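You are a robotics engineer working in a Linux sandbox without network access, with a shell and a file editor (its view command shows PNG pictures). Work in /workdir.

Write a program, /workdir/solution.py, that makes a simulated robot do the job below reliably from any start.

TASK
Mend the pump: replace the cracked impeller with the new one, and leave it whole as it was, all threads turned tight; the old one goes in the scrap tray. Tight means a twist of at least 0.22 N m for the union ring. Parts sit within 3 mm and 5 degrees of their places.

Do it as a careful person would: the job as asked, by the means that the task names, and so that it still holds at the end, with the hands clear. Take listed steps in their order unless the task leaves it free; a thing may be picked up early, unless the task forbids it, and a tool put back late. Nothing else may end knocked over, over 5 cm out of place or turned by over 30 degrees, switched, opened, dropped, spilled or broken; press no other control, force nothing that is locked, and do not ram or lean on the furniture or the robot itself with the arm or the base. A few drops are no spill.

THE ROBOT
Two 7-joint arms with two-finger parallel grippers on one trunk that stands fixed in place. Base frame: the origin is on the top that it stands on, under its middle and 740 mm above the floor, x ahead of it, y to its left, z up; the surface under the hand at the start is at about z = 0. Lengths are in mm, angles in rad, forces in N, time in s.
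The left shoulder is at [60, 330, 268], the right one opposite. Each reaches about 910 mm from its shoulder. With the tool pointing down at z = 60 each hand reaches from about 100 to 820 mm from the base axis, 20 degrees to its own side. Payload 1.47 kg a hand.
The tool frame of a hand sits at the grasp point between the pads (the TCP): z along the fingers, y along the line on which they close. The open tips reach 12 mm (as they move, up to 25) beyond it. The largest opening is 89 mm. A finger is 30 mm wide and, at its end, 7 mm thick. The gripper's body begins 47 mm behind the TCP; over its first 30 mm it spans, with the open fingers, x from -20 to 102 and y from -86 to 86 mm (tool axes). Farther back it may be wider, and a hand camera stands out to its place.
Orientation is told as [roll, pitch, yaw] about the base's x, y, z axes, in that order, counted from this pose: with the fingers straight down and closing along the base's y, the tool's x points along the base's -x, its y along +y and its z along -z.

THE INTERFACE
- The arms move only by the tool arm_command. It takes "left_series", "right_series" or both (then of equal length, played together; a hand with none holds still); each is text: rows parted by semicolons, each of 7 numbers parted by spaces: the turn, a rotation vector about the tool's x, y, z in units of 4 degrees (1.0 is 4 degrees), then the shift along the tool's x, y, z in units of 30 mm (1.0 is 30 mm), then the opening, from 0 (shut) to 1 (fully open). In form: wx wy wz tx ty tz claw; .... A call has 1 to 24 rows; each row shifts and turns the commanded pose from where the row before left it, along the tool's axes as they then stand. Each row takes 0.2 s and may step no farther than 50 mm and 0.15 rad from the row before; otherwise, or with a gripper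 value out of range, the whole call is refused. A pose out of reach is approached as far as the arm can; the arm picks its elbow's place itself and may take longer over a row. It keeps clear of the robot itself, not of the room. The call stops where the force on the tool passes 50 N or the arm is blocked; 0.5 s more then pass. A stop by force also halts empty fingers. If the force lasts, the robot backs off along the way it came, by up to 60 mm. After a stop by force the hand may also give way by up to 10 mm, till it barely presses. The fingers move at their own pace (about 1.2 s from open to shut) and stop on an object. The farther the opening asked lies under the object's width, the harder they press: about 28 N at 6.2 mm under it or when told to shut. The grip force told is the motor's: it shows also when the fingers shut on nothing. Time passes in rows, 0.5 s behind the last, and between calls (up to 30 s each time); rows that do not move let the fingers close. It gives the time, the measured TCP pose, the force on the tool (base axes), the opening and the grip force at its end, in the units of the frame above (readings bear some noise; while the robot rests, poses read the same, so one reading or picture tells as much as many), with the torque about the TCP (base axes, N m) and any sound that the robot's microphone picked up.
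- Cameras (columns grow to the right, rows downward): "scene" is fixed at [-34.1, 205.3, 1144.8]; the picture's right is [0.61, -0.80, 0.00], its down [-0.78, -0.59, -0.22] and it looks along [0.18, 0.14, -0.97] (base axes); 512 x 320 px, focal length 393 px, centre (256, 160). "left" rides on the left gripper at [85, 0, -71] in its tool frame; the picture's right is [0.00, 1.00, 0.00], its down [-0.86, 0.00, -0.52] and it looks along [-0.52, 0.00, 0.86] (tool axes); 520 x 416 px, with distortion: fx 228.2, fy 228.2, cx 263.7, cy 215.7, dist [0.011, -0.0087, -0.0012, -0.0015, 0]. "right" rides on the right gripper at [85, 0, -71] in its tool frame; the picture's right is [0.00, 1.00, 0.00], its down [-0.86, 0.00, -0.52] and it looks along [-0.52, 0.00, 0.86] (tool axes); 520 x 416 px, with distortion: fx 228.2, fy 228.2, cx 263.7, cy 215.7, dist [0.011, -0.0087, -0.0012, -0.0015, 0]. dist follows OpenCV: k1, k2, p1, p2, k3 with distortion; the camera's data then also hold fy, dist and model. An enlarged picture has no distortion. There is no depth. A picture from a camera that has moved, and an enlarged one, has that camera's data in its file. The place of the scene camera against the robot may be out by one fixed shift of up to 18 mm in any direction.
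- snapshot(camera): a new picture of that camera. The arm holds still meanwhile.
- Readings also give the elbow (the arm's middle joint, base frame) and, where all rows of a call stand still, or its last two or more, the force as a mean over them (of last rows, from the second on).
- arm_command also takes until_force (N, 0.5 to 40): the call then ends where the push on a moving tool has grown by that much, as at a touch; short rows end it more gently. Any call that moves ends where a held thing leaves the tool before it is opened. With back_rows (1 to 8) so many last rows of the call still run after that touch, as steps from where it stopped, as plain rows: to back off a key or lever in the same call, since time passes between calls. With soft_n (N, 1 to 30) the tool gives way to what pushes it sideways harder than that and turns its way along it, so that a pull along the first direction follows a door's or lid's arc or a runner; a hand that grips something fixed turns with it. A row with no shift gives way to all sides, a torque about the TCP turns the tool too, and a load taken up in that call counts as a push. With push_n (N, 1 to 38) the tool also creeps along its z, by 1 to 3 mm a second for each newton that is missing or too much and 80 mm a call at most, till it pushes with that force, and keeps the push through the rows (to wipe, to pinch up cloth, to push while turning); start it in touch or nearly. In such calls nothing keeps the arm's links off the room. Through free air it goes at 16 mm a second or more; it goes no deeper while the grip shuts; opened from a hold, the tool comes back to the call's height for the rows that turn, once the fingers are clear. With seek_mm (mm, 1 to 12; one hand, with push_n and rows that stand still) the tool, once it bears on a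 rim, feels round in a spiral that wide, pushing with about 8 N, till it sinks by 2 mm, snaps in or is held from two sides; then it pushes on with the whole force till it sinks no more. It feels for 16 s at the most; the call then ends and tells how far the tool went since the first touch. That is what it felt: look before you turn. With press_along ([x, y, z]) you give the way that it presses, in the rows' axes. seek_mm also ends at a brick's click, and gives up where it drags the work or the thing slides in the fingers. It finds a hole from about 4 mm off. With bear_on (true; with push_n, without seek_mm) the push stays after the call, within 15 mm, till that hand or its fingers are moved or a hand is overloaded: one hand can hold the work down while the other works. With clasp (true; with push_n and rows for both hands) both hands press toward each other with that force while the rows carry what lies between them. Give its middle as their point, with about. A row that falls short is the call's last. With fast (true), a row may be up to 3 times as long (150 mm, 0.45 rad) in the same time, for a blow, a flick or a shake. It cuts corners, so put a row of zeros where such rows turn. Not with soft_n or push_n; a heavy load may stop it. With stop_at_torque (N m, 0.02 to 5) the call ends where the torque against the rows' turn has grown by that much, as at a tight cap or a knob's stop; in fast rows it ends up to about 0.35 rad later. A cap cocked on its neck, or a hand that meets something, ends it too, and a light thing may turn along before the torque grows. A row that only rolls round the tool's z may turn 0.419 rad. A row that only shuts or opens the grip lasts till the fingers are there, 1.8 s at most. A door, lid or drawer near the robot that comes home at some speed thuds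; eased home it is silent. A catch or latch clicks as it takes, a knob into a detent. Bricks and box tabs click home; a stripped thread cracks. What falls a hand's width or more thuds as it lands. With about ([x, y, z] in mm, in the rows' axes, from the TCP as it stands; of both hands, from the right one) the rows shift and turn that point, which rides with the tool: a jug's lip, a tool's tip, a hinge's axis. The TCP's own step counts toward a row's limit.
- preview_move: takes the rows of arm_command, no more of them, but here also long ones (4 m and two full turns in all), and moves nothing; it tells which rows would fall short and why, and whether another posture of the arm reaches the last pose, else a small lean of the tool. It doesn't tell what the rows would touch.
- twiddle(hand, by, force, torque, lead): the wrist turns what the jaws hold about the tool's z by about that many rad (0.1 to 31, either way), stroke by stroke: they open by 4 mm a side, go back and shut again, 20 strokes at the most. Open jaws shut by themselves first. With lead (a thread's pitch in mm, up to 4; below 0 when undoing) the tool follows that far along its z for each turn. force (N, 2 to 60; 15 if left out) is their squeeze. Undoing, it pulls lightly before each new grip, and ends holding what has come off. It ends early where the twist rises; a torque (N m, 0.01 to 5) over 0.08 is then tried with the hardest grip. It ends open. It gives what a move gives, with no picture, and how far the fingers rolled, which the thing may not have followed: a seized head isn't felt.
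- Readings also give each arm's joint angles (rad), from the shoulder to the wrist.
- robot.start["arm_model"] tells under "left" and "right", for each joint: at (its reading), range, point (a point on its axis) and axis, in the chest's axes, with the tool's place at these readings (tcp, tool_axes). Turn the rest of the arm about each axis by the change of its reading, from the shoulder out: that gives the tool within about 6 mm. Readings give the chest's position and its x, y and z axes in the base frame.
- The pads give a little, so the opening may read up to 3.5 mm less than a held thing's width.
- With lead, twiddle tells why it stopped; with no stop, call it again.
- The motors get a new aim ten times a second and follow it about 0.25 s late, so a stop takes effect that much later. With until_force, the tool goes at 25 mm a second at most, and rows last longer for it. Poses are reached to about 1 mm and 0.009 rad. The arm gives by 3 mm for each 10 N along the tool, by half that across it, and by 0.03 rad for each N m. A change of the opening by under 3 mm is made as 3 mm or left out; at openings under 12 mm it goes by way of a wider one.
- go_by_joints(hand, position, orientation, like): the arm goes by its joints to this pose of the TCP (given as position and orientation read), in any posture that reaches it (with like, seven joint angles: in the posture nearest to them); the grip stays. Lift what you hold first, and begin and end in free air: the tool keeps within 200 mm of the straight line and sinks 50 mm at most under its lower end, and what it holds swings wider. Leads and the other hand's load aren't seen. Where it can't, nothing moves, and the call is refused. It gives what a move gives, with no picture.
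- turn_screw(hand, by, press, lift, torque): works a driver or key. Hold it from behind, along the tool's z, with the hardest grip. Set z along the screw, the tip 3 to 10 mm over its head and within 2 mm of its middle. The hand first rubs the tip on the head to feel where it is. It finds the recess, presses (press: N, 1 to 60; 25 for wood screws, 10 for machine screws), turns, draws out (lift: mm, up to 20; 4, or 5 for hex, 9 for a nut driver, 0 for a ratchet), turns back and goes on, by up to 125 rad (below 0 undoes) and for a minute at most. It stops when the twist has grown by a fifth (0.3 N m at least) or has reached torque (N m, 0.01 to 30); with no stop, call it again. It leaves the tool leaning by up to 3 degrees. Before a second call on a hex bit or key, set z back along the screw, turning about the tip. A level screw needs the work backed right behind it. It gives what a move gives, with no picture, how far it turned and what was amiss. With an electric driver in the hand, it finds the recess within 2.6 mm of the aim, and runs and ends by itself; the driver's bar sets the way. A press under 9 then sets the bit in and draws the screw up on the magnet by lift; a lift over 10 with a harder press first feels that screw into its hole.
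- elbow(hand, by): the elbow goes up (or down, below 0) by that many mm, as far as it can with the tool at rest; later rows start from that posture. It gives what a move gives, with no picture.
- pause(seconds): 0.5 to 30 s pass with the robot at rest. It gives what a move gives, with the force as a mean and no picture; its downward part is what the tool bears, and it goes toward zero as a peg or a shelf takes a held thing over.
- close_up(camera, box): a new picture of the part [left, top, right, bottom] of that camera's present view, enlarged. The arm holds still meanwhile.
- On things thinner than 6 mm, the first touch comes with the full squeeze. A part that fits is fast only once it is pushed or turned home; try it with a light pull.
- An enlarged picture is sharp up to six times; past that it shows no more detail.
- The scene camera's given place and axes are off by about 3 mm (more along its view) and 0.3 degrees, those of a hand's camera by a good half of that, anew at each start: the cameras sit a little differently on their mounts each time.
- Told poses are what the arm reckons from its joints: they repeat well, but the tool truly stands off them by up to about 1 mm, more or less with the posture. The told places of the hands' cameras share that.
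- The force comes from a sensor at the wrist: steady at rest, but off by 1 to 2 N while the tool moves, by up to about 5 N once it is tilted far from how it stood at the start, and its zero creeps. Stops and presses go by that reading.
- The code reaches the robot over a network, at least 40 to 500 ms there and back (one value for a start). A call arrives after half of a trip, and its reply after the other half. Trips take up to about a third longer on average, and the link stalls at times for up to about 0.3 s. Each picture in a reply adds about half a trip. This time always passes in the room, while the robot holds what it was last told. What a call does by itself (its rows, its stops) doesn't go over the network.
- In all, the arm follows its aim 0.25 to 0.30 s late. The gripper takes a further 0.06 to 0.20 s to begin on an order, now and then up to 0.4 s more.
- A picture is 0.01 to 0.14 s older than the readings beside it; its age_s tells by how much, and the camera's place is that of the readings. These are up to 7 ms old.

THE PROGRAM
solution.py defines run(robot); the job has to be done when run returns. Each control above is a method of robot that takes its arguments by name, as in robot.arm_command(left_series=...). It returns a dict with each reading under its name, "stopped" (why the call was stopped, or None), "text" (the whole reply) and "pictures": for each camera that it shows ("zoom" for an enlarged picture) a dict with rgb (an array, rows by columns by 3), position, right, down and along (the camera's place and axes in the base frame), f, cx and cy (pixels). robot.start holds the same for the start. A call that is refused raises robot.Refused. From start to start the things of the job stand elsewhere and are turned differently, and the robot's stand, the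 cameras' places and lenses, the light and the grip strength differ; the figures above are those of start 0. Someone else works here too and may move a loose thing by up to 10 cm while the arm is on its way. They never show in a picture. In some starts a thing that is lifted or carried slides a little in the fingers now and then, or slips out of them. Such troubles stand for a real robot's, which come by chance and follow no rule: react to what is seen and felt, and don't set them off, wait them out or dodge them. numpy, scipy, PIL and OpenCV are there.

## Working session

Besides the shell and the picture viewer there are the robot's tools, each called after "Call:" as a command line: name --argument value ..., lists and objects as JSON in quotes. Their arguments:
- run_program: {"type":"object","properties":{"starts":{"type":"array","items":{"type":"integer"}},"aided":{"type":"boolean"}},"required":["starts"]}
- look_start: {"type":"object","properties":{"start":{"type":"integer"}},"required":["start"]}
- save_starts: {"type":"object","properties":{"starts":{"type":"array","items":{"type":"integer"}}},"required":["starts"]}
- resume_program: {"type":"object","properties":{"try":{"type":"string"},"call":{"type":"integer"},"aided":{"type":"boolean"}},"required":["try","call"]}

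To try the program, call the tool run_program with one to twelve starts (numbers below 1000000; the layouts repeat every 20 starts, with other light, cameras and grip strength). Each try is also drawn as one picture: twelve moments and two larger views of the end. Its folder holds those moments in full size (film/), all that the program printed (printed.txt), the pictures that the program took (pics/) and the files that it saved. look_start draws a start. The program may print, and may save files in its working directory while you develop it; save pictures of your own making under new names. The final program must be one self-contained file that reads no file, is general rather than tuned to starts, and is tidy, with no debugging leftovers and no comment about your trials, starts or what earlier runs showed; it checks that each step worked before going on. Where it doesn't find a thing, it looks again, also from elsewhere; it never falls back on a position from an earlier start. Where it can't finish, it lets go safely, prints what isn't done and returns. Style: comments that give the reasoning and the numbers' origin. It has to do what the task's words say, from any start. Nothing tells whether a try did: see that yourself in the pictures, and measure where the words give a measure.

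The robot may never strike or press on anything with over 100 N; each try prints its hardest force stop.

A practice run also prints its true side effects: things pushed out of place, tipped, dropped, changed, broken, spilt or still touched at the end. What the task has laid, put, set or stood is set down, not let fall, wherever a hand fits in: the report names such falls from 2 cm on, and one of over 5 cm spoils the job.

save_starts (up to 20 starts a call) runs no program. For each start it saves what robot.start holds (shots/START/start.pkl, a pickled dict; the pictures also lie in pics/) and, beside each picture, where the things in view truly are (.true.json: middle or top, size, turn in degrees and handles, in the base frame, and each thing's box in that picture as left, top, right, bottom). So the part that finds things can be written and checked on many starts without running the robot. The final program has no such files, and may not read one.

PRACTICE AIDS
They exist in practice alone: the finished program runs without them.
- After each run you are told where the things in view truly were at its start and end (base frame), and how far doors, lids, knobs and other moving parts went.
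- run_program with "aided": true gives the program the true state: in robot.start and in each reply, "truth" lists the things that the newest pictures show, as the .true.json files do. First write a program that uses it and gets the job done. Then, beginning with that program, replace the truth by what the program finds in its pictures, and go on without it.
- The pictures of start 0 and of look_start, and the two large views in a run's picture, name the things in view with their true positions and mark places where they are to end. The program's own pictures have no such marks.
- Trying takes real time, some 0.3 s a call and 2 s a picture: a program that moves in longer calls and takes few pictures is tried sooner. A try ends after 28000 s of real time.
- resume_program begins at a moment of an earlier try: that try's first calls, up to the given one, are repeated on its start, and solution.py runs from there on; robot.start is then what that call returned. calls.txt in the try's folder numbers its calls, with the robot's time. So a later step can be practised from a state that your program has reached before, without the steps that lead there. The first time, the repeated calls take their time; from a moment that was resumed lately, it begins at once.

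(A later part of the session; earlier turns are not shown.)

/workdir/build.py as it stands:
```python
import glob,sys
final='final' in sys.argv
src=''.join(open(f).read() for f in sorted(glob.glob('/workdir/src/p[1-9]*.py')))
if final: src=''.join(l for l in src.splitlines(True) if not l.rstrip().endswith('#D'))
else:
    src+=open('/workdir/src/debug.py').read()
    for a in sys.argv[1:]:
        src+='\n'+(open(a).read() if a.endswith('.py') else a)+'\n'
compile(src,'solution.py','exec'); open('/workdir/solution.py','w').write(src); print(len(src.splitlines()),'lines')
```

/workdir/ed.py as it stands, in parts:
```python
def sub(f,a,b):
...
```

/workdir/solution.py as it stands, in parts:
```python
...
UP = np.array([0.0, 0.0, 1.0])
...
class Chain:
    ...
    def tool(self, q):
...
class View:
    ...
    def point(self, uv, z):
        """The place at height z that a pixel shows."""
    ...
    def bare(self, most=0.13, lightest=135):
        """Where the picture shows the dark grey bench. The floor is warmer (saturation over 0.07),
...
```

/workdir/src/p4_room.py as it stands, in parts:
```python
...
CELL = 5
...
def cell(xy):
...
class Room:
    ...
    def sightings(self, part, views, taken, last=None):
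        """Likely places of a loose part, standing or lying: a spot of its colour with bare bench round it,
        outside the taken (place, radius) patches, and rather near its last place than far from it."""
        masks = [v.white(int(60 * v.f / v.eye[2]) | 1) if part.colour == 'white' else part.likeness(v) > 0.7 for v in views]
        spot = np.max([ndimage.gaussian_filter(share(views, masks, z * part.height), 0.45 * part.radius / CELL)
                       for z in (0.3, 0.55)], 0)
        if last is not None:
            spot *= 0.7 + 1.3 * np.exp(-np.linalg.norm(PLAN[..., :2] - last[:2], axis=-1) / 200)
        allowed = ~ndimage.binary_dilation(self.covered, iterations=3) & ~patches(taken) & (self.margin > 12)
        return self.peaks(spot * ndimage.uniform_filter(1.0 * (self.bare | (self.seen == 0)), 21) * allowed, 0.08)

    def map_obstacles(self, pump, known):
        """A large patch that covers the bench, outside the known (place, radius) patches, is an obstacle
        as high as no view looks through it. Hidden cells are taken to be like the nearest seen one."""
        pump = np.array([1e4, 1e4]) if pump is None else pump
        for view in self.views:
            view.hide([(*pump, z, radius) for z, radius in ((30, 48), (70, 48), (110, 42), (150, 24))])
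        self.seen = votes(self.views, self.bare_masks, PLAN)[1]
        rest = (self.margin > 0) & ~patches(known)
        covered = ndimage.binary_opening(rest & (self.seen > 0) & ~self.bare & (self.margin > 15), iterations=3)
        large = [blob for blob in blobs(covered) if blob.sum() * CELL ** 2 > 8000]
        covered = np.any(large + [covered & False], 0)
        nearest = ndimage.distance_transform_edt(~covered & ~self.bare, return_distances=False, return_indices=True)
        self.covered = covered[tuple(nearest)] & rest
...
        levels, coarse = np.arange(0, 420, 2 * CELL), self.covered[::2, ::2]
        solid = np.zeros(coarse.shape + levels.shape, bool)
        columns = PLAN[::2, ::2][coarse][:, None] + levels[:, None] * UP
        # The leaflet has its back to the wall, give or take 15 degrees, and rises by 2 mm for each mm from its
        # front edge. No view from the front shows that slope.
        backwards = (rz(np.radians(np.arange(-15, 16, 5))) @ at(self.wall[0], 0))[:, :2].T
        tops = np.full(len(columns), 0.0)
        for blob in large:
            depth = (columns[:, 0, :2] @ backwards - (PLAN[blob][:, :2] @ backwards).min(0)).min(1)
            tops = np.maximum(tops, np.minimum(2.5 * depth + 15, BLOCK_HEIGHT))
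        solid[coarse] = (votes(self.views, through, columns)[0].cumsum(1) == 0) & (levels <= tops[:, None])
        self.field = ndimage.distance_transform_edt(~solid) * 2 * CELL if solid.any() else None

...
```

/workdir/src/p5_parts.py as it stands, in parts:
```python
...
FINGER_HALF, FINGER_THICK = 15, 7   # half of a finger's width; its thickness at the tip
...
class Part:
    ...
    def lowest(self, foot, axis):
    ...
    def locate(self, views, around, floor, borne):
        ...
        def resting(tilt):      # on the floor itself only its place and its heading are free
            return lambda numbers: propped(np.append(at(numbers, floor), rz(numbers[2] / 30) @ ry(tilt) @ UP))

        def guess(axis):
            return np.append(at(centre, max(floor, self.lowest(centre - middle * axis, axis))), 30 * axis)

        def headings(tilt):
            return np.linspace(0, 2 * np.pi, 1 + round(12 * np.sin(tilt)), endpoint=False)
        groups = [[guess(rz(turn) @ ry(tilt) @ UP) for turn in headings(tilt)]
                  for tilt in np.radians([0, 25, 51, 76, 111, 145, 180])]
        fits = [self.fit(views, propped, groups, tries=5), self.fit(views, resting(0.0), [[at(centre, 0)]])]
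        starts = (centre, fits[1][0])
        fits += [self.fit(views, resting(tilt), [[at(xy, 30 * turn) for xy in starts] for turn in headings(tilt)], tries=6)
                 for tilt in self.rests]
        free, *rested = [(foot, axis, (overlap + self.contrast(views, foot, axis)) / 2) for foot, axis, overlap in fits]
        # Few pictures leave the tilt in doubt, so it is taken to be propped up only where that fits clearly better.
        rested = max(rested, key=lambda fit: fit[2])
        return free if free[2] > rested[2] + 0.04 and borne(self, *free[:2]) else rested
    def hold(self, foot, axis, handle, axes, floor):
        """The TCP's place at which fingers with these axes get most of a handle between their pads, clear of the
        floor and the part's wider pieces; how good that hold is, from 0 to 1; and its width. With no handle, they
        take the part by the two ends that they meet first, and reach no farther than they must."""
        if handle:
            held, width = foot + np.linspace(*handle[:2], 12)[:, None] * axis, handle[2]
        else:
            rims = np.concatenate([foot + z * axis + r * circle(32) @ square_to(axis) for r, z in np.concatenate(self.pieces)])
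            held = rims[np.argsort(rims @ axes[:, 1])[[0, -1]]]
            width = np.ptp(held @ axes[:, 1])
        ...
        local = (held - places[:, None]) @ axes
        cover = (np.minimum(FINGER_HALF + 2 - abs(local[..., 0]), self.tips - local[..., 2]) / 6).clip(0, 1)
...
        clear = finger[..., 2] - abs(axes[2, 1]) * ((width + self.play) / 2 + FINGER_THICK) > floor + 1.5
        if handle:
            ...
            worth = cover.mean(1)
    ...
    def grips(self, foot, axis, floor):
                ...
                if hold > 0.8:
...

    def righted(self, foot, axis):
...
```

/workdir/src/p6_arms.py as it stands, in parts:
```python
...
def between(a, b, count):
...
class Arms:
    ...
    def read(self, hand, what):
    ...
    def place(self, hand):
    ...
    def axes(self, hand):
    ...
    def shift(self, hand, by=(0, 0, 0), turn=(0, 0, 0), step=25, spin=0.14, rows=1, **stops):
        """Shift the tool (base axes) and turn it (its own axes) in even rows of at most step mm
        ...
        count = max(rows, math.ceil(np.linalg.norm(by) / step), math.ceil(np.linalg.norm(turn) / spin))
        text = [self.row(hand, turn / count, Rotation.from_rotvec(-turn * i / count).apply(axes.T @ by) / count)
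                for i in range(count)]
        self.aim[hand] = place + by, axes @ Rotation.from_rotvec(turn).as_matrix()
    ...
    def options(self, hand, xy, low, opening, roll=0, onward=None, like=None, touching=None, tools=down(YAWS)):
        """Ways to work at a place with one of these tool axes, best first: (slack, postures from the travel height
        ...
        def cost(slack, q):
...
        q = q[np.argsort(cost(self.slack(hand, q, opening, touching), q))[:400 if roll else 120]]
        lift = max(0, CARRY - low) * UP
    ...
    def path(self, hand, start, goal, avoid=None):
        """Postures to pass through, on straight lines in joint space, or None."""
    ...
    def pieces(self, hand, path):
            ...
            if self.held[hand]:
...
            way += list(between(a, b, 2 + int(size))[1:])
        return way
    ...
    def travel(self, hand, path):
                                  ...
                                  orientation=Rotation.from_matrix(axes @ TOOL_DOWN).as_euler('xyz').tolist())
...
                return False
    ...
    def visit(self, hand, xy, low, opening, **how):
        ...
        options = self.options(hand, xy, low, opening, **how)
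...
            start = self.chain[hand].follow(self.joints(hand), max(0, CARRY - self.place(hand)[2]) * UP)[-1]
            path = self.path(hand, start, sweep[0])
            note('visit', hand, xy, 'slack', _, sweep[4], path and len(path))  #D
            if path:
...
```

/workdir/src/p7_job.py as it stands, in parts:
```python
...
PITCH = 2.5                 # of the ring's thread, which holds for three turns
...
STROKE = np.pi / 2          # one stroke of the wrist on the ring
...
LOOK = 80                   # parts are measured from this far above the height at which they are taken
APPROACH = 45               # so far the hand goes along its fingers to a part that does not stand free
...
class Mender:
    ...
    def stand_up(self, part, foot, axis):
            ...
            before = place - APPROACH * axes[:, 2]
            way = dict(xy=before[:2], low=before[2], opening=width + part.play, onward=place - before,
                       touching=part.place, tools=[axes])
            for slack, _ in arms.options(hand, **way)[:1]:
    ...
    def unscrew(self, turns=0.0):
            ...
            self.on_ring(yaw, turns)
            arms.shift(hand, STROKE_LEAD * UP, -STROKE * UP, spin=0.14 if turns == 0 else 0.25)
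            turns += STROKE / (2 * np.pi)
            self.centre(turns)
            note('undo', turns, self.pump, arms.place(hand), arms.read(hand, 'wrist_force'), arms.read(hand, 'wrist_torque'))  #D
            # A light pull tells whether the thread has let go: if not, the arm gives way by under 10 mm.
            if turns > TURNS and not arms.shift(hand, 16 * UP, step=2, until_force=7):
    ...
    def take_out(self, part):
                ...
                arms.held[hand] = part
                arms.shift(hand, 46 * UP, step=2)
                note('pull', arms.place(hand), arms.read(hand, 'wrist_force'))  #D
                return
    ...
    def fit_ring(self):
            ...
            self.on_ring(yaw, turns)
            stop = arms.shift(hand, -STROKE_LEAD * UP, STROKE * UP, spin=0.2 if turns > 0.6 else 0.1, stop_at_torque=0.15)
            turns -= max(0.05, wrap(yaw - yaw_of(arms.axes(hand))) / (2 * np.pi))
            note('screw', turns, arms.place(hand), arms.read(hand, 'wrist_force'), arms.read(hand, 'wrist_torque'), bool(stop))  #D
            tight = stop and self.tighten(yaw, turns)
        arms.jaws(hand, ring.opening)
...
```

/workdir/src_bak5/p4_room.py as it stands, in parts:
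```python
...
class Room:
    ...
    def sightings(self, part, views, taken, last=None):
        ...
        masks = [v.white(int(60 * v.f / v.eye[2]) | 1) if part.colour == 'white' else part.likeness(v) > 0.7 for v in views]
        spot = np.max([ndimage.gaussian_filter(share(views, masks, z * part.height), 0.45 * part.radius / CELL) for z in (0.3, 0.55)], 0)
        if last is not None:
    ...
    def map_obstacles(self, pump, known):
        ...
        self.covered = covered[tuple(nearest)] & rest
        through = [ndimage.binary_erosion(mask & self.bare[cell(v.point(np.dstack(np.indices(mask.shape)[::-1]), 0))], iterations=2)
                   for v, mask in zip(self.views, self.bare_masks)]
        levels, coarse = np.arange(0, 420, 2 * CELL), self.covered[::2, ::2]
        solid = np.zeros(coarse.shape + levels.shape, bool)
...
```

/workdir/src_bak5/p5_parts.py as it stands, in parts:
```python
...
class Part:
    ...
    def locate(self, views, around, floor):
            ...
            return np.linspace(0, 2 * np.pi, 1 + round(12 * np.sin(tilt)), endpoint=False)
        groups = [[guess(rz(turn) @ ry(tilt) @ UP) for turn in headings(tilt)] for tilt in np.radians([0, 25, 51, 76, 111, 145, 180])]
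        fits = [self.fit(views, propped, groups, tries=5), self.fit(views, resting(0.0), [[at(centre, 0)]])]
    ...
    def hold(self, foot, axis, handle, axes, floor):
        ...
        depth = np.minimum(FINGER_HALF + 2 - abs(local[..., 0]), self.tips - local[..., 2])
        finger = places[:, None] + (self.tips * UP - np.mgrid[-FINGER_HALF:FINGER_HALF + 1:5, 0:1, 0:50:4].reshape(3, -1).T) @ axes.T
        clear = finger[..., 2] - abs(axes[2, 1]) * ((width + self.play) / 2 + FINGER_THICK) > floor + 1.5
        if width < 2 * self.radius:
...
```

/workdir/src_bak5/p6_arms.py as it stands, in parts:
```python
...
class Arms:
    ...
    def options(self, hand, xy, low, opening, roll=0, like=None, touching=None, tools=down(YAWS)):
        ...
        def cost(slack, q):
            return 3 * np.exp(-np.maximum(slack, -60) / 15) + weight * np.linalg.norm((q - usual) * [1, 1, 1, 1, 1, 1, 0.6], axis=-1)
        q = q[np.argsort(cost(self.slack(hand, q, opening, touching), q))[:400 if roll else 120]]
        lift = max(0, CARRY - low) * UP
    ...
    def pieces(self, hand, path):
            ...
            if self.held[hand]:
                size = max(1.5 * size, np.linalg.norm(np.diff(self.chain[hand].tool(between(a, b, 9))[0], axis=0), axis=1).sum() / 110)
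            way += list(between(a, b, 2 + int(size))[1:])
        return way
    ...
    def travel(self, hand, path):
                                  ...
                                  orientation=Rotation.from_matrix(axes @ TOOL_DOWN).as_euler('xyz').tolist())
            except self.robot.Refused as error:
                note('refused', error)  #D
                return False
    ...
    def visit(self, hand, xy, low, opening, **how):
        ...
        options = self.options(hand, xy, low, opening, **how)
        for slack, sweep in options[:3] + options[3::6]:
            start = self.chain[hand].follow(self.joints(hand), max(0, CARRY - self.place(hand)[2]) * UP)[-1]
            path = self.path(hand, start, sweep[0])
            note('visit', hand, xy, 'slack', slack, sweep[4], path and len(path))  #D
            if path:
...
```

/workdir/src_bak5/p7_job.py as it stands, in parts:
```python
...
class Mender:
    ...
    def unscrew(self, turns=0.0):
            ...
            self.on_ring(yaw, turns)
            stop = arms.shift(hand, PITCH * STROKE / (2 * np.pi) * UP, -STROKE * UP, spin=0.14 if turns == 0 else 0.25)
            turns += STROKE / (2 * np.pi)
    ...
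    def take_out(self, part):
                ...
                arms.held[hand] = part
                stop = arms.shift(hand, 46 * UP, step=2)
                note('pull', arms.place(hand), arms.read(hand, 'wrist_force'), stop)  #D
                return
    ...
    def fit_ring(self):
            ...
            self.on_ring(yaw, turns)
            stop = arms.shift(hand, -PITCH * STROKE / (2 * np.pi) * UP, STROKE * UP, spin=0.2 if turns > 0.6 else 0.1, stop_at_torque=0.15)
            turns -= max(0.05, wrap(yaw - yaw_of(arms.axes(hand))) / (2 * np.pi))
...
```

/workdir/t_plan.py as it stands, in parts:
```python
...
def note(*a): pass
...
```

```bash
cd /workdir && cat > /tmp/e8.py <<'EOF'
import sys; sys.path.insert(0,'/workdir')
from ed import *
sub('p6_arms.py', """            except self.robot.Refused as error:
                note('refused', error)  #D""", """            except self.robot.Refused:
                note('refused', q)  #D""")
sub('p6_arms.py', "        for slack, sweep in options[:3] + options[3::6]:", "        for _, sweep in options[:3] + options[3::6]:")
sub('p6_arms.py', "note('visit', hand, xy, 'slack', slack,", "note('visit', hand, xy, 'slack', _,")
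sub('p7_job.py', "            stop = arms.shift(hand, PITCH * STROKE / (2 * np.pi) * UP, -STROKE * UP,", "            arms.shift(hand, STROKE_LEAD * UP, -STROKE * UP,")
sub('p7_job.py', "arms.read(hand, 'wrist_torque'), bool(stop))  #D\n            # A light pull", "arms.read(hand, 'wrist_torque'))  #D\n            # A light pull")
sub('p7_job.py', "                stop = arms.shift(hand, 46 * UP, step=2)", "                arms.shift(hand, 46 * UP, step=2)")
sub('p7_job.py', "note('pull', arms.place(hand), arms.read(hand, 'wrist_force'), stop)", "note('pull', arms.place(hand), arms.read(hand, 'wrist_force'))")
sub('p7_job.py', "-PITCH * STROKE / (2 * np.pi) * UP, STROKE * UP", "-STROKE_LEAD * UP, STROKE * UP")
sub('p7_job.py', "LOOK = 80 ", "STROKE_LEAD = PITCH * STROKE / (2 * np.pi)\nLOOK = 80 ")
sub('p7_job.py', "onward=place - before, touching=part.place, tools=[axes])", "onward=place - before,\n                       touching=part.place, tools=[axes])")
sub('p4_room.py', "0.45 * part.radius / CELL) for z in (0.3, 0.55)], 0)", "0.45 * part.radius / CELL)\n                       for z in (0.3, 0.55)], 0)")
sub('p4_room.py', """        through = [ndimage.binary_erosion(mask & self.bare[cell(v.point(np.dstack(np.indices(mask.shape)[::-1]), 0))], iterations=2)
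                   for v, mask in zip(self.views, self.bare_masks)]
""", """        on_bench = [self.bare[cell(v.point(np.dstack(np.indices(v.shown.shape)[::-1]), 0))] for v in self.views]
        through = [ndimage.binary_erosion(mask & bench, iterations=2) for mask, bench in zip(self.bare_masks, on_bench)]
""")
sub('p5_parts.py', "for turn in headings(tilt)] for tilt in np.radians([0, 25,", "for turn in headings(tilt)]\n                  for tilt in np.radians([0, 25,")
sub('p5_parts.py', """        finger = places[:, None] + (self.tips * UP - np.mgrid[-FINGER_HALF:FINGER_HALF + 1:5, 0:1, 0:50:4].reshape(3, -1).T) @ axes.T
""", """        pad = self.tips * UP - np.mgrid[-FINGER_HALF:FINGER_HALF + 1:5, 0:1, 0:50:4].reshape(3, -1).T
        finger = places[:, None] + pad @ axes.T
""")
sub('p5_parts.py', """                    yield 0.3 * axes[2, 2] ** 2 - 0.6 - abs(skew), place, axes, width, (tilt, lean, place[2] - self.lowest(foot, axis))
""", """                    as_it_lies = tilt, lean, place[2] - self.lowest(foot, axis)
                    yield 0.3 * axes[2, 2] ** 2 - 0.6 - abs(skew), place, axes, width, as_it_lies
""")
sub('p6_arms.py', ".apply(axes.T @ by) / count) for i in range(count)]", ".apply(axes.T @ by) / count)\n                for i in range(count)]")
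sub('p6_arms.py', """            return 3 * np.exp(-np.maximum(slack, -60) / 15) + weight * np.linalg.norm((q - usual) * [1, 1, 1, 1, 1, 1, 0.6], axis=-1)
""", """            change = np.linalg.norm((q - usual) * [1, 1, 1, 1, 1, 1, 0.6], axis=-1)
            return 3 * np.exp(-np.maximum(slack, -60) / 15) + weight * change
""")
sub('p6_arms.py', """                size = max(1.5 * size, np.linalg.norm(np.diff(self.chain[hand].tool(between(a, b, 9))[0], axis=0), axis=1).sum() / 110)
""", """                length = np.linalg.norm(np.diff(self.chain[hand].tool(between(a, b, 9))[0], axis=0), axis=1).sum()
                size = max(1.5 * size, length / 110)
""")
EOF
python /tmp/e8.py && python build.py final && python t_tidy.py && rm -rf src_bak6 && cp -r src src_bak6 && cp solution.py final_v2.py
```

```text
1610 lines
once run
128 [] []
```

```bash
cd /workdir && cmp solution.py final_v2.py && echo same && wc -l solution.py && python -c "import ast;ast.parse(open('solution.py').read())" && python t_tidy.py | tail -5
```

```text
same
1610 solution.py
once run
128 [] []
```

Call:
run_program --starts '[110,111,112,113,114,115,116,117,118,119]' --aided false

```text
start 110: the program ran to its end; ended at 538 s after 353 calls; force stops 0; side effects: none; picture: runs/050_start110/film.png
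truly, at the start (base frame, mm): new impeller middle [442.0, 156.0, 24.0], turned 7.0 degrees; pump cover middle [340.0, 100.0, 133.0], turned -90.0 degrees; union ring middle [340.0, 100.0, 111.0], turned -90.0 degrees; scrap top [55.0, 560.0, 4.0], turned -91.0 degrees; leaflet middle [627.0, -114.0, 133.0], turned -93.0 degrees
truly, at the end (base frame, mm): pump cover middle [341.0, 100.0, 133.0], turned -90.0 degrees; union ring middle [340.0, 100.0, 111.0], turned -115.0 degrees; cracked impeller middle [57.0, 561.0, 28.0], turned -45.0 degrees; scrap top [55.0, 560.0, 4.0], turned -91.0 degrees; leaflet middle [627.0, -114.0, 133.0], turned -93.0 degrees
The pump is mended and the cracked impeller is in the scrap tray.

start 111: the program ran to its end; ended at 492 s after 311 calls; force stops 0; side effects: none; picture: runs/050_start111/film.png
truly, at the start (base frame, mm): new impeller middle [290.0, -103.0, 24.0], turned -141.0 degrees; pump cover middle [290.0, 150.0, 133.0], turned -90.0 degrees; union ring middle [290.0, 150.0, 111.0], turned -90.0 degrees; scrap top [5.0, 610.0, 4.0], turned -91.0 degrees; leaflet middle [533.0, -106.0, 133.0], turned -88.0 degrees
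truly, at the end (base frame, mm): pump cover middle [291.0, 150.0, 133.0], turned -90.0 degrees; union ring middle [290.0, 150.0, 111.0], turned -78.0 degrees; cracked impeller middle [8.0, 614.0, 28.0], turned 14.0 degrees; scrap top [5.0, 610.0, 4.0], turned -91.0 degrees; leaflet middle [533.0, -106.0, 133.0], turned -88.0 degrees
The pump is mended and the cracked impeller is in the scrap tray.

start 112: the program ran to its end; ended at 769 s after 496 calls; force stops 0; side effects: none; picture: runs/050_start112/film.png
truly, at the start (base frame, mm): new impeller middle [313.0, 430.0, 24.0], turned -3.0 degrees; pump cover middle [160.0, 200.0, 133.0], turned 90.0 degrees; union ring middle [160.0, 200.0, 111.0], turned 90.0 degrees; scrap top [445.0, -260.0, 4.0], turned 89.0 degrees
truly, at the end (base frame, mm): new impeller middle [160.0, 200.0, 102.0], turned -122.0 degrees; pump cover middle [160.0, 200.0, 133.0], turned 71.0 degrees; union ring middle [160.0, 200.0, 111.0], turned 93.0 degrees; cracked impeller middle [445.0, -261.0, 28.0], turned -31.0 degrees; leaflet middle [-144.0, 425.0, 133.0], turned 94.0 degrees
The cracked impeller has slipped out of the fingers.
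The new impeller has slipped out of the fingers.
The pump is mended and the cracked impeller is in the scrap tray.

start 113: the program ran to its end; ended at 722 s after 378 calls; force stops 0; side effects: none; picture: runs/050_start113/film.png
truly, at the start (base frame, mm): pump cover middle [113.0, -99.0, 133.0], turned 135.0 degrees; union ring middle [113.0, -99.0, 111.0], turned 135.0 degrees; scrap top [640.0, -222.0, 4.0], turned 134.0 degrees
truly, at the end (base frame, mm): new impeller middle [113.0, -99.0, 102.0], turned 176.0 degrees; pump cover middle [112.0, -99.0, 133.0], turned 135.0 degrees; union ring middle [113.0, -99.0, 111.0], turned 127.0 degrees; cracked impeller middle [641.0, -221.0, 28.0], turned 59.0 degrees; scrap top [640.0, -222.0, 4.0], turned 134.0 degrees; leaflet middle [-183.0, -96.0, 133.0], turned 139.0 degrees
The new impeller has slipped out of the fingers.
The pump is mended and the cracked impeller is in the scrap tray.

start 114: the program ran to its end; ended at 909 s after 553 calls; force stops 0; side effects: none; picture: runs/050_start114/film.png
truly, at the start (base frame, mm): new impeller middle [222.0, 108.0, 24.0], turned -2.0 degrees; pump cover middle [290.0, 50.0, 133.0], turned -90.0 degrees; union ring middle [290.0, 50.0, 111.0], turned -90.0 degrees; scrap top [5.0, 510.0, 4.0], turned -91.0 degrees; leaflet middle [502.0, -109.0, 133.0], turned -90.0 degrees
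truly, at the end (base frame, mm): new impeller middle [290.0, 50.0, 102.0], turned 42.0 degrees; pump cover middle [290.0, 50.0, 133.0], turned -123.0 degrees; union ring middle [290.0, 50.0, 111.0], turned -98.0 degrees; cracked impeller middle [-3.0, 534.0, 28.0], turned -16.0 degrees; leaflet middle [502.0, -109.0, 133.0], turned -90.0 degrees
The cover has slipped out of the fingers.
The cover has slipped out of the fingers.
The cover has slipped out of the fingers.
The pump is mended and the cracked impeller is in the scrap tray.

start 115: the program ran to its end; ended at 641 s after 416 calls; force stops 0; side effects: none; picture: runs/050_start115/film.png
truly, at the start (base frame, mm): new impeller middle [186.0, -143.0, 24.0], turned -148.0 degrees; pump cover middle [113.0, -170.0, 133.0], turned 135.0 degrees; union ring middle [113.0, -170.0, 111.0], turned 135.0 degrees; scrap top [640.0, -293.0, 4.0], turned 134.0 degrees
truly, at the end (base frame, mm): pump cover middle [114.0, -170.0, 133.0], turned 76.0 degrees; union ring middle [113.0, -170.0, 111.0], turned 94.0 degrees; cracked impeller middle [643.0, -293.0, 28.0], turned 133.0 degrees; scrap top [640.0, -293.0, 4.0], turned 134.0 degrees; leaflet middle [-234.0, -216.0, 133.0], turned 124.0 degrees; scrap tray middle [640.0, -293.0, 12.0], turned 134.0 degrees
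The cover has slipped out of the fingers.
The pump is mended and the cracked impeller is in the scrap tray.

start 116: the program ran to its end; ended at 464 s after 312 calls; force stops 0; side effects: none; picture: runs/050_start116/film.png
truly, at the start (base frame, mm): new impeller middle [228.0, -160.0, 24.0], turned 52.0 degrees; pump cover middle [340.0, 100.0, 133.0], turned -90.0 degrees; union ring middle [340.0, 100.0, 111.0], turned -90.0 degrees; scrap top [55.0, 560.0, 4.0], turned -91.0 degrees
truly, at the end (base frame, mm): pump cover middle [340.0, 99.0, 133.0], turned -90.0 degrees; union ring middle [340.0, 100.0, 111.0], turned -98.0 degrees; cracked impeller middle [55.0, 561.0, 28.0], turned -46.0 degrees; scrap top [55.0, 560.0, 4.0], turned -91.0 degrees; leaflet middle [630.0, -176.0, 133.0], turned -88.0 degrees
The pump is mended and the cracked impeller is in the scrap tray.

start 117: the program ran to its end; ended at 537 s after 340 calls; force stops 0; side effects: none; picture: runs/050_start117/film.png
truly, at the start (base frame, mm): new impeller middle [336.0, -45.0, 24.0], turned 46.0 degrees; pump cover middle [340.0, 50.0, 133.0], turned -90.0 degrees; union ring middle [340.0, 50.0, 111.0], turned -90.0 degrees; leaflet middle [576.0, -76.0, 133.0], turned -88.0 degrees
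truly, at the end (base frame, mm): new impeller middle [340.0, 50.0, 102.0], turned 31.0 degrees; pump cover middle [340.0, 50.0, 133.0], turned -90.0 degrees; union ring middle [340.0, 50.0, 111.0], turned -88.0 degrees; leaflet middle [576.0, -76.0, 133.0], turned -88.0 degrees
The pump is mended and the cracked impeller is in the scrap tray.

start 118: the program ran to its end; ended at 526 s after 318 calls; force stops 0; side effects: none; picture: runs/050_start118/film.png
truly, at the start (base frame, mm): new impeller middle [404.0, -38.0, 24.0], turned -24.0 degrees; pump cover middle [340.0, 50.0, 133.0], turned -90.0 degrees; union ring middle [340.0, 50.0, 111.0], turned -90.0 degrees; leaflet middle [574.0, -46.0, 133.0], turned -84.0 degrees
truly, at the end (base frame, mm): pump cover middle [340.0, 50.0, 133.0], turned -90.0 degrees; union ring middle [340.0, 50.0, 111.0], turned -92.0 degrees; cracked impeller middle [46.0, 535.0, 28.0], turned 87.0 degrees; scrap top [55.0, 510.0, 4.0], turned -91.0 degrees; leaflet middle [574.0, -46.0, 133.0], turned -84.0 degrees
The pump is mended and the cracked impeller is in the scrap tray.

start 119: the program ran to its end; ended at 515 s after 320 calls; force stops 0; side effects: none; picture: runs/050_start119/film.png
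truly, at the start (base frame, mm): new impeller middle [270.0, 135.0, 24.0], turned -173.0 degrees; pump cover middle [340.0, 100.0, 133.0], turned -90.0 degrees; union ring middle [340.0, 100.0, 111.0], turned -90.0 degrees; scrap top [55.0, 560.0, 4.0], turned -91.0 degrees; leaflet middle [572.0, -10.0, 133.0], turned -100.0 degrees
truly, at the end (base frame, mm): pump cover middle [341.0, 100.0, 133.0], turned -90.0 degrees; union ring middle [340.0, 100.0, 111.0], turned -95.0 degrees; cracked impeller middle [54.0, 565.0, 28.0], turned -49.0 degrees; scrap top [55.0, 560.0, 4.0], turned -91.0 degrees; leaflet middle [572.0, -10.0, 133.0], turned -100.0 degrees
The pump is mended and the cracked impeller is in the scrap tray.
```

```bash
cd /workdir && ls runs/050_start114 && ls runs/050_start114/film | head -30 && sed -n 1,140p solution.py
```

```text
calls.txt
film
film.png
pics
printed.txt
solution.py
00_0s.png
01_29s.png
02_73s.png
03_112s.png
04_180s.png
05_250s.png
06_384s.png
07_502s.png
08_587s.png
09_672s.png
10_793s.png
11_909s.png
"""Mend the pump: take off the union ring and the cover, swap the cracked impeller for
the new one, put the old one in the scrap tray, and close the pump tight again.

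Lengths are in mm, angles in rad, forces in N; places are in the robot's base frame.
"""
import contextlib
import itertools
import math

import cv2
import numpy as np
from scipy import ndimage, optimize
from scipy.spatial.distance import cdist
from scipy.spatial.transform import Rotation

HANDS = ('left', 'right')
UP = np.array([0.0, 0.0, 1.0])
TOOL_DOWN = np.diag([-1.0, 1.0, -1.0])      # the tool's axes at orientation [0, 0, 0]


class Trouble(Exception):
    """A step has failed in a way that the step itself cannot put right."""


class Lost(Exception):
    """The part in the hand has slipped out of it."""


def other(hand):
    return HANDS[1 - HANDS.index(hand)]


def wrap(angle):
    return (angle + np.pi) % (2 * np.pi) - np.pi


def unit(v):
    return v / np.linalg.norm(v)


def at(xy, z):
    return np.array([xy[0], xy[1], z], float)


def apart(a, b):
    """Distance of two places as seen from above."""
    return math.hypot(a[0] - b[0], a[1] - b[1])


def rz(a):
    c, s = np.cos(a), np.sin(a)
    o = np.zeros_like(c)
    return np.stack([c, -s, o, s, c, o, o, o, o + 1], -1).reshape(np.shape(a) + (3, 3))


def ry(a):
    c, s = np.cos(a), np.sin(a)
    o = np.zeros_like(c)
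    return np.stack([c, o, s, o, o + 1, o, -s, o, c], -1).reshape(np.shape(a) + (3, 3))


def down(yaw, lean=0.0):
    """The tool's axes with the fingers down. A lean above 0 lays the hand over with its camera on top."""
    return rz(yaw) @ TOOL_DOWN @ ry(lean)


def yaw_of(axes):
    return math.atan2(-axes[0, 1], axes[1, 1])


def circle(n):
    a = np.arange(n) * 2 * np.pi / n
    return np.stack([np.cos(a), np.sin(a)], -1)


# ------------------------------------------------------------------ the robot's shape

# Link vectors of the arm at zero joint angles, from robot.start["arm_model"]. The left
# arm is the mirror image of the right one.
UPPER_ARM = np.array([52.5, 0.0, 293.0])
FOREARM = np.array([-77.5, 0.0, 342.5])
WRIST = np.array([-76.0, 0.0, 246.8])

# The links as balls, fitted to pictures of the arm: link, x, y, z, radius. Link 7 is the
# hand, in the tool's axes; its last six balls are the fingers, here shut.
BALLS = np.array([
    (0, 0, 0, -250, 63), (0, 0, 0, -185, 52), (0, 0, 0, -120, 52), (0, -75, 0, -230, 32),
    (1, 0, 0, -60, 54), (1, 0, -5, 0, 58),
    (2, 0, 72, 0, 58), (2, 0, 66, 60, 56), (2, 0, 40, 120, 58), (2, 0, 0, 175, 54),
    (3, 20, 0, 240, 56), (3, 52, 0, 293, 52),
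    (4, 0, -72, 0, 50), (4, -40, -82, 55, 44), (4, -75, -66, 105, 46), (4, -77, -5, 105, 52),
    (4, -77, 0, 160, 46),
    (5, 0, 0, -135, 44), (5, 0, -45, -90, 36), (5, 0, -70, -45, 34), (5, 0, -60, 0, 40),
    (6, 0, 0, 0, 46), (6, -76, 0, -10, 46), (6, -76, 0, 40, 45), (6, -76, 0, 90, 42),
    (7, 0, 0, -115, 42), (7, 0, 26, -78, 33), (7, 0, -26, -78, 33),
    (7, 55, 0, -98, 18), (7, 86, 0, -74, 23),
    (7, 0, 30, -52, 22), (7, 0, -30, -52, 22), (7, 0, 12, -22, 17), (7, 0, -12, -22, 17),
    (7, 0, 3, 6, 15), (7, 0, -3, 6, 15)], float)
LINK = BALLS[:, 0].astype(int)
RADIUS = BALLS[:, 4]
FINGERS = np.arange(len(BALLS)) >= len(BALLS) - 6
ELBOW_BALL, WRIST_BALL = 11, 21
COLUMN = LINK <= 1                          # the part of an arm that cannot be moved aside
# The trunk: a round foot, a neck, a plate that juts out over the foot, and a mast that leans back and bears a box.
TRUNK = np.array([(*xy, 12, 19) for xy in 30 * circle(14)] + [(0, 0, 48, 40), (-80, 0, 92, 38), (-140, 0, 830, 110)]
                 + [(x, y, 90, 16) for x in range(-34, 70, 20) for y in (-11, 11)]
                 + [(-0.24 * h, 0, 100 + h, 22) for h in range(15, 680, 35)], float)


class Chain:
    """Kinematics of one arm, for many postures at once."""

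    def __init__(self, hand, start):
        model = start['arm_model'][hand]
        self.shoulder = np.array(start['chest position']) + model['point'][0]
        self.range = np.array(model['range'])
        self.side = 1 if hand == 'left' else -1
        self.signs = np.array([-self.side, 1] * 3 + [-self.side])

    def frames(self, q):
        """Axes (..., 8, 3, 3) and origins (..., 8, 3) of the links; the last is the tool."""
        q = np.asarray(q) * self.signs + [0, 0, 0, 0, 0, 0, np.pi]
        axes = [np.broadcast_to(np.eye(3), q.shape[:-1] + (3, 3))]
        for i in range(7):
            axes.append(axes[-1] @ (ry if i % 2 else rz)(q[..., i]))
        elbow = self.shoulder + axes[3] @ UPPER_ARM
        wrist = elbow + axes[4] @ FOREARM
        origins = [np.broadcast_to(self.shoulder, elbow.shape)] * 4 + [elbow, wrist, wrist, wrist + axes[6] @ WRIST]
        return np.stack(axes, -3), np.stack(origins, -2)

    def tool(self, q):
        axes, origins = self.frames(q)
        return origins[..., 7, :], axes[..., 7, :, :]

    def balls(self, q, opening):
        local = BALLS[:, 1:4] * [1, -self.side, 1]
        spread = np.array([0.38, 0.38, 0.5, 0.5, 0.5, 0.5]) * opening
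        local[FINGERS, 1] += np.sign(local[FINGERS, 1]) * spread
        axes, origins = self.frames(q)
        return origins[..., LINK, :] + np.einsum('...bij,bj->...bi', axes[..., LINK, :, :], local)
```

View /workdir/runs/050_start114/film.png

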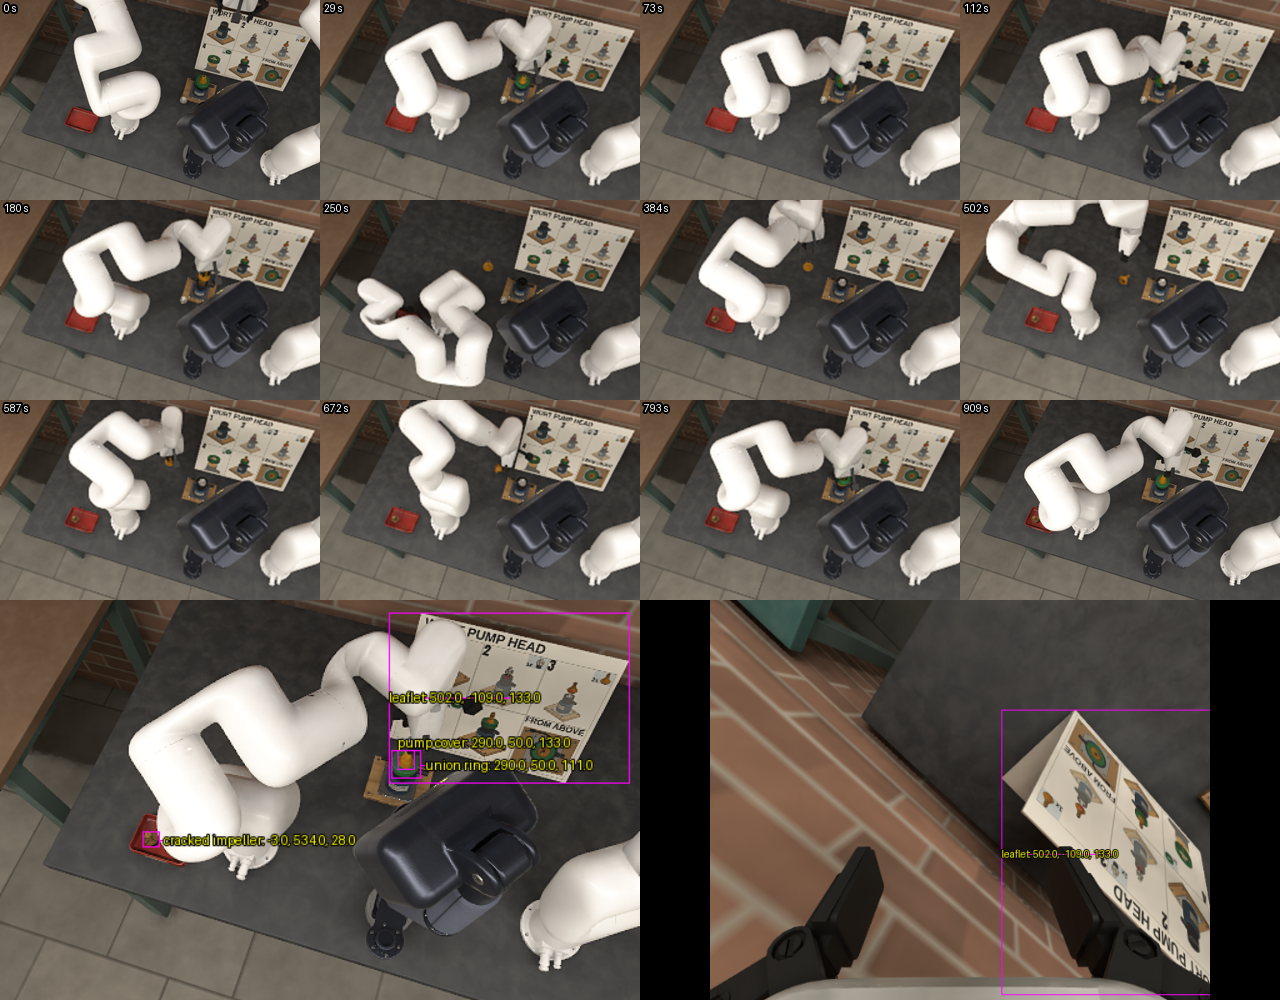

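View /workdir/runs/050_start117/film.png

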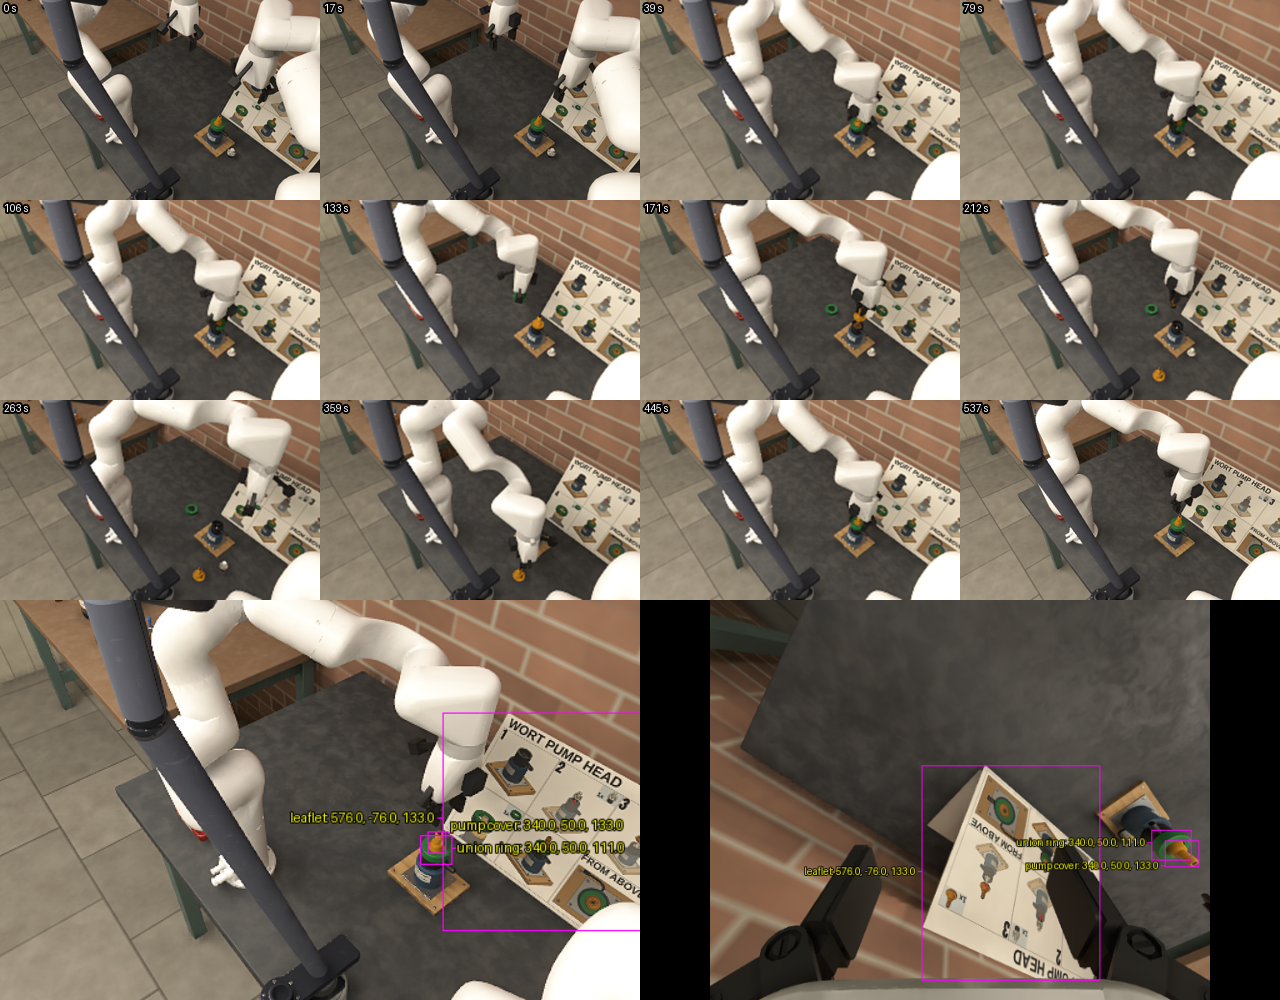

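```bash
cd /workdir && cat mont.py | head -40; ls runs/050_start117/pics | wc -l; ls runs/050_start117/pics | tr '\n' ' ' | cut -c1-1500; echo; head -5 runs/050_start117/calls.txt | cut -c1-300; tail -22 runs/050_start117/calls.txt | cut -c1-260
```

```text
import sys, cv2, numpy as np
# mont.py out cols [rot] files...
out, cols = sys.argv[1], int(sys.argv[2]); fs = sys.argv[3:]
rot = False; sc=1
while fs[0].startswith('-'):
    if fs[0]=='-r': rot=True
    else: sc=float(fs[0][2:])
    fs=fs[1:]
ims=[cv2.imread(f) for f in fs]
if rot: ims=[i[::-1,::-1].copy() for i in ims]
if sc!=1: ims=[cv2.resize(i,None,fx=sc,fy=sc,interpolation=cv2.INTER_AREA if sc<1 else cv2.INTER_CUBIC) for i in ims]
H=max(i.shape[0] for i in ims); W=max(i.shape[1] for i in ims)
rows=(len(ims)+cols-1)//cols
M=np.zeros((rows*H,cols*W,3),np.uint8)
for k,(i,f) in enumerate(zip(ims,fs)):
    cv2.putText(i,'/'.join(f.split('/')[-3::2])[-24:-4],(3,14),0,0.45,(0,255,255),1)
    M[k//cols*H:k//cols*H+i.shape[0],k%cols*W:k%cols*W+i.shape[1]]=i
cv2.imwrite(out,M)
60
000_left.json 000_left.png 000_right.json 000_right.png 000_scene.json 000_scene.png 001_left.json 001_left.png 003_left.json 003_left.png 006_left.json 006_left.png 008_left.json 008_left.png 009_right.json 009_right.png 012_right.json 012_right.png 014_right.json 014_right.png 017_right.json 017_right.png 018_scene.json 018_scene.png 023_zoom.json 023_zoom.png 107_left.json 107_left.png 135_left.json 135_left.png 169_left.json 169_left.png 181_zoom.json 181_zoom.png 183_zoom.json 183_zoom.png 194_left.json 194_left.png 196_left.json 196_left.png 200_left.json 200_left.png 204_left.json 204_left.png 205_scene.json 205_scene.png 208_zoom.json 208_zoom.png 210_zoom.json 210_zoom.png 212_zoom.json 212_zoom.png 214_zoom.json 214_zoom.png 221_zoom.json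 221_zoom.png 271_zoom.json 271_zoom.png 300_zoom.json 300_zoom.png 

1 0.1 s snapshot
2 2.7 s go_by_joints
3 2.8 s snapshot
4 5.4 s go_by_joints
5 5.5 s snapshot
319 496.3 s arm_command
320 498.2 s arm_command
321 499.6 s arm_command
322 504.3 s arm_command
323 506.4 s arm_command
324 508.2 s arm_command
325 509.7 s arm_command
326 513.8 s arm_command
327 515.1 s arm_command
328 516.9 s arm_command
329 518.4 s arm_command
330 519.4 s arm_command
331 520.5 s arm_command
332 522.1 s arm_command
333 523.2 s arm_command
334 524.7 s arm_command
335 525.5 s arm_command
336 529.1 s arm_command
337 530.0 s arm_command
338 531.2 s arm_command
339 535.3 s arm_command
340 537.0 s arm_command
```

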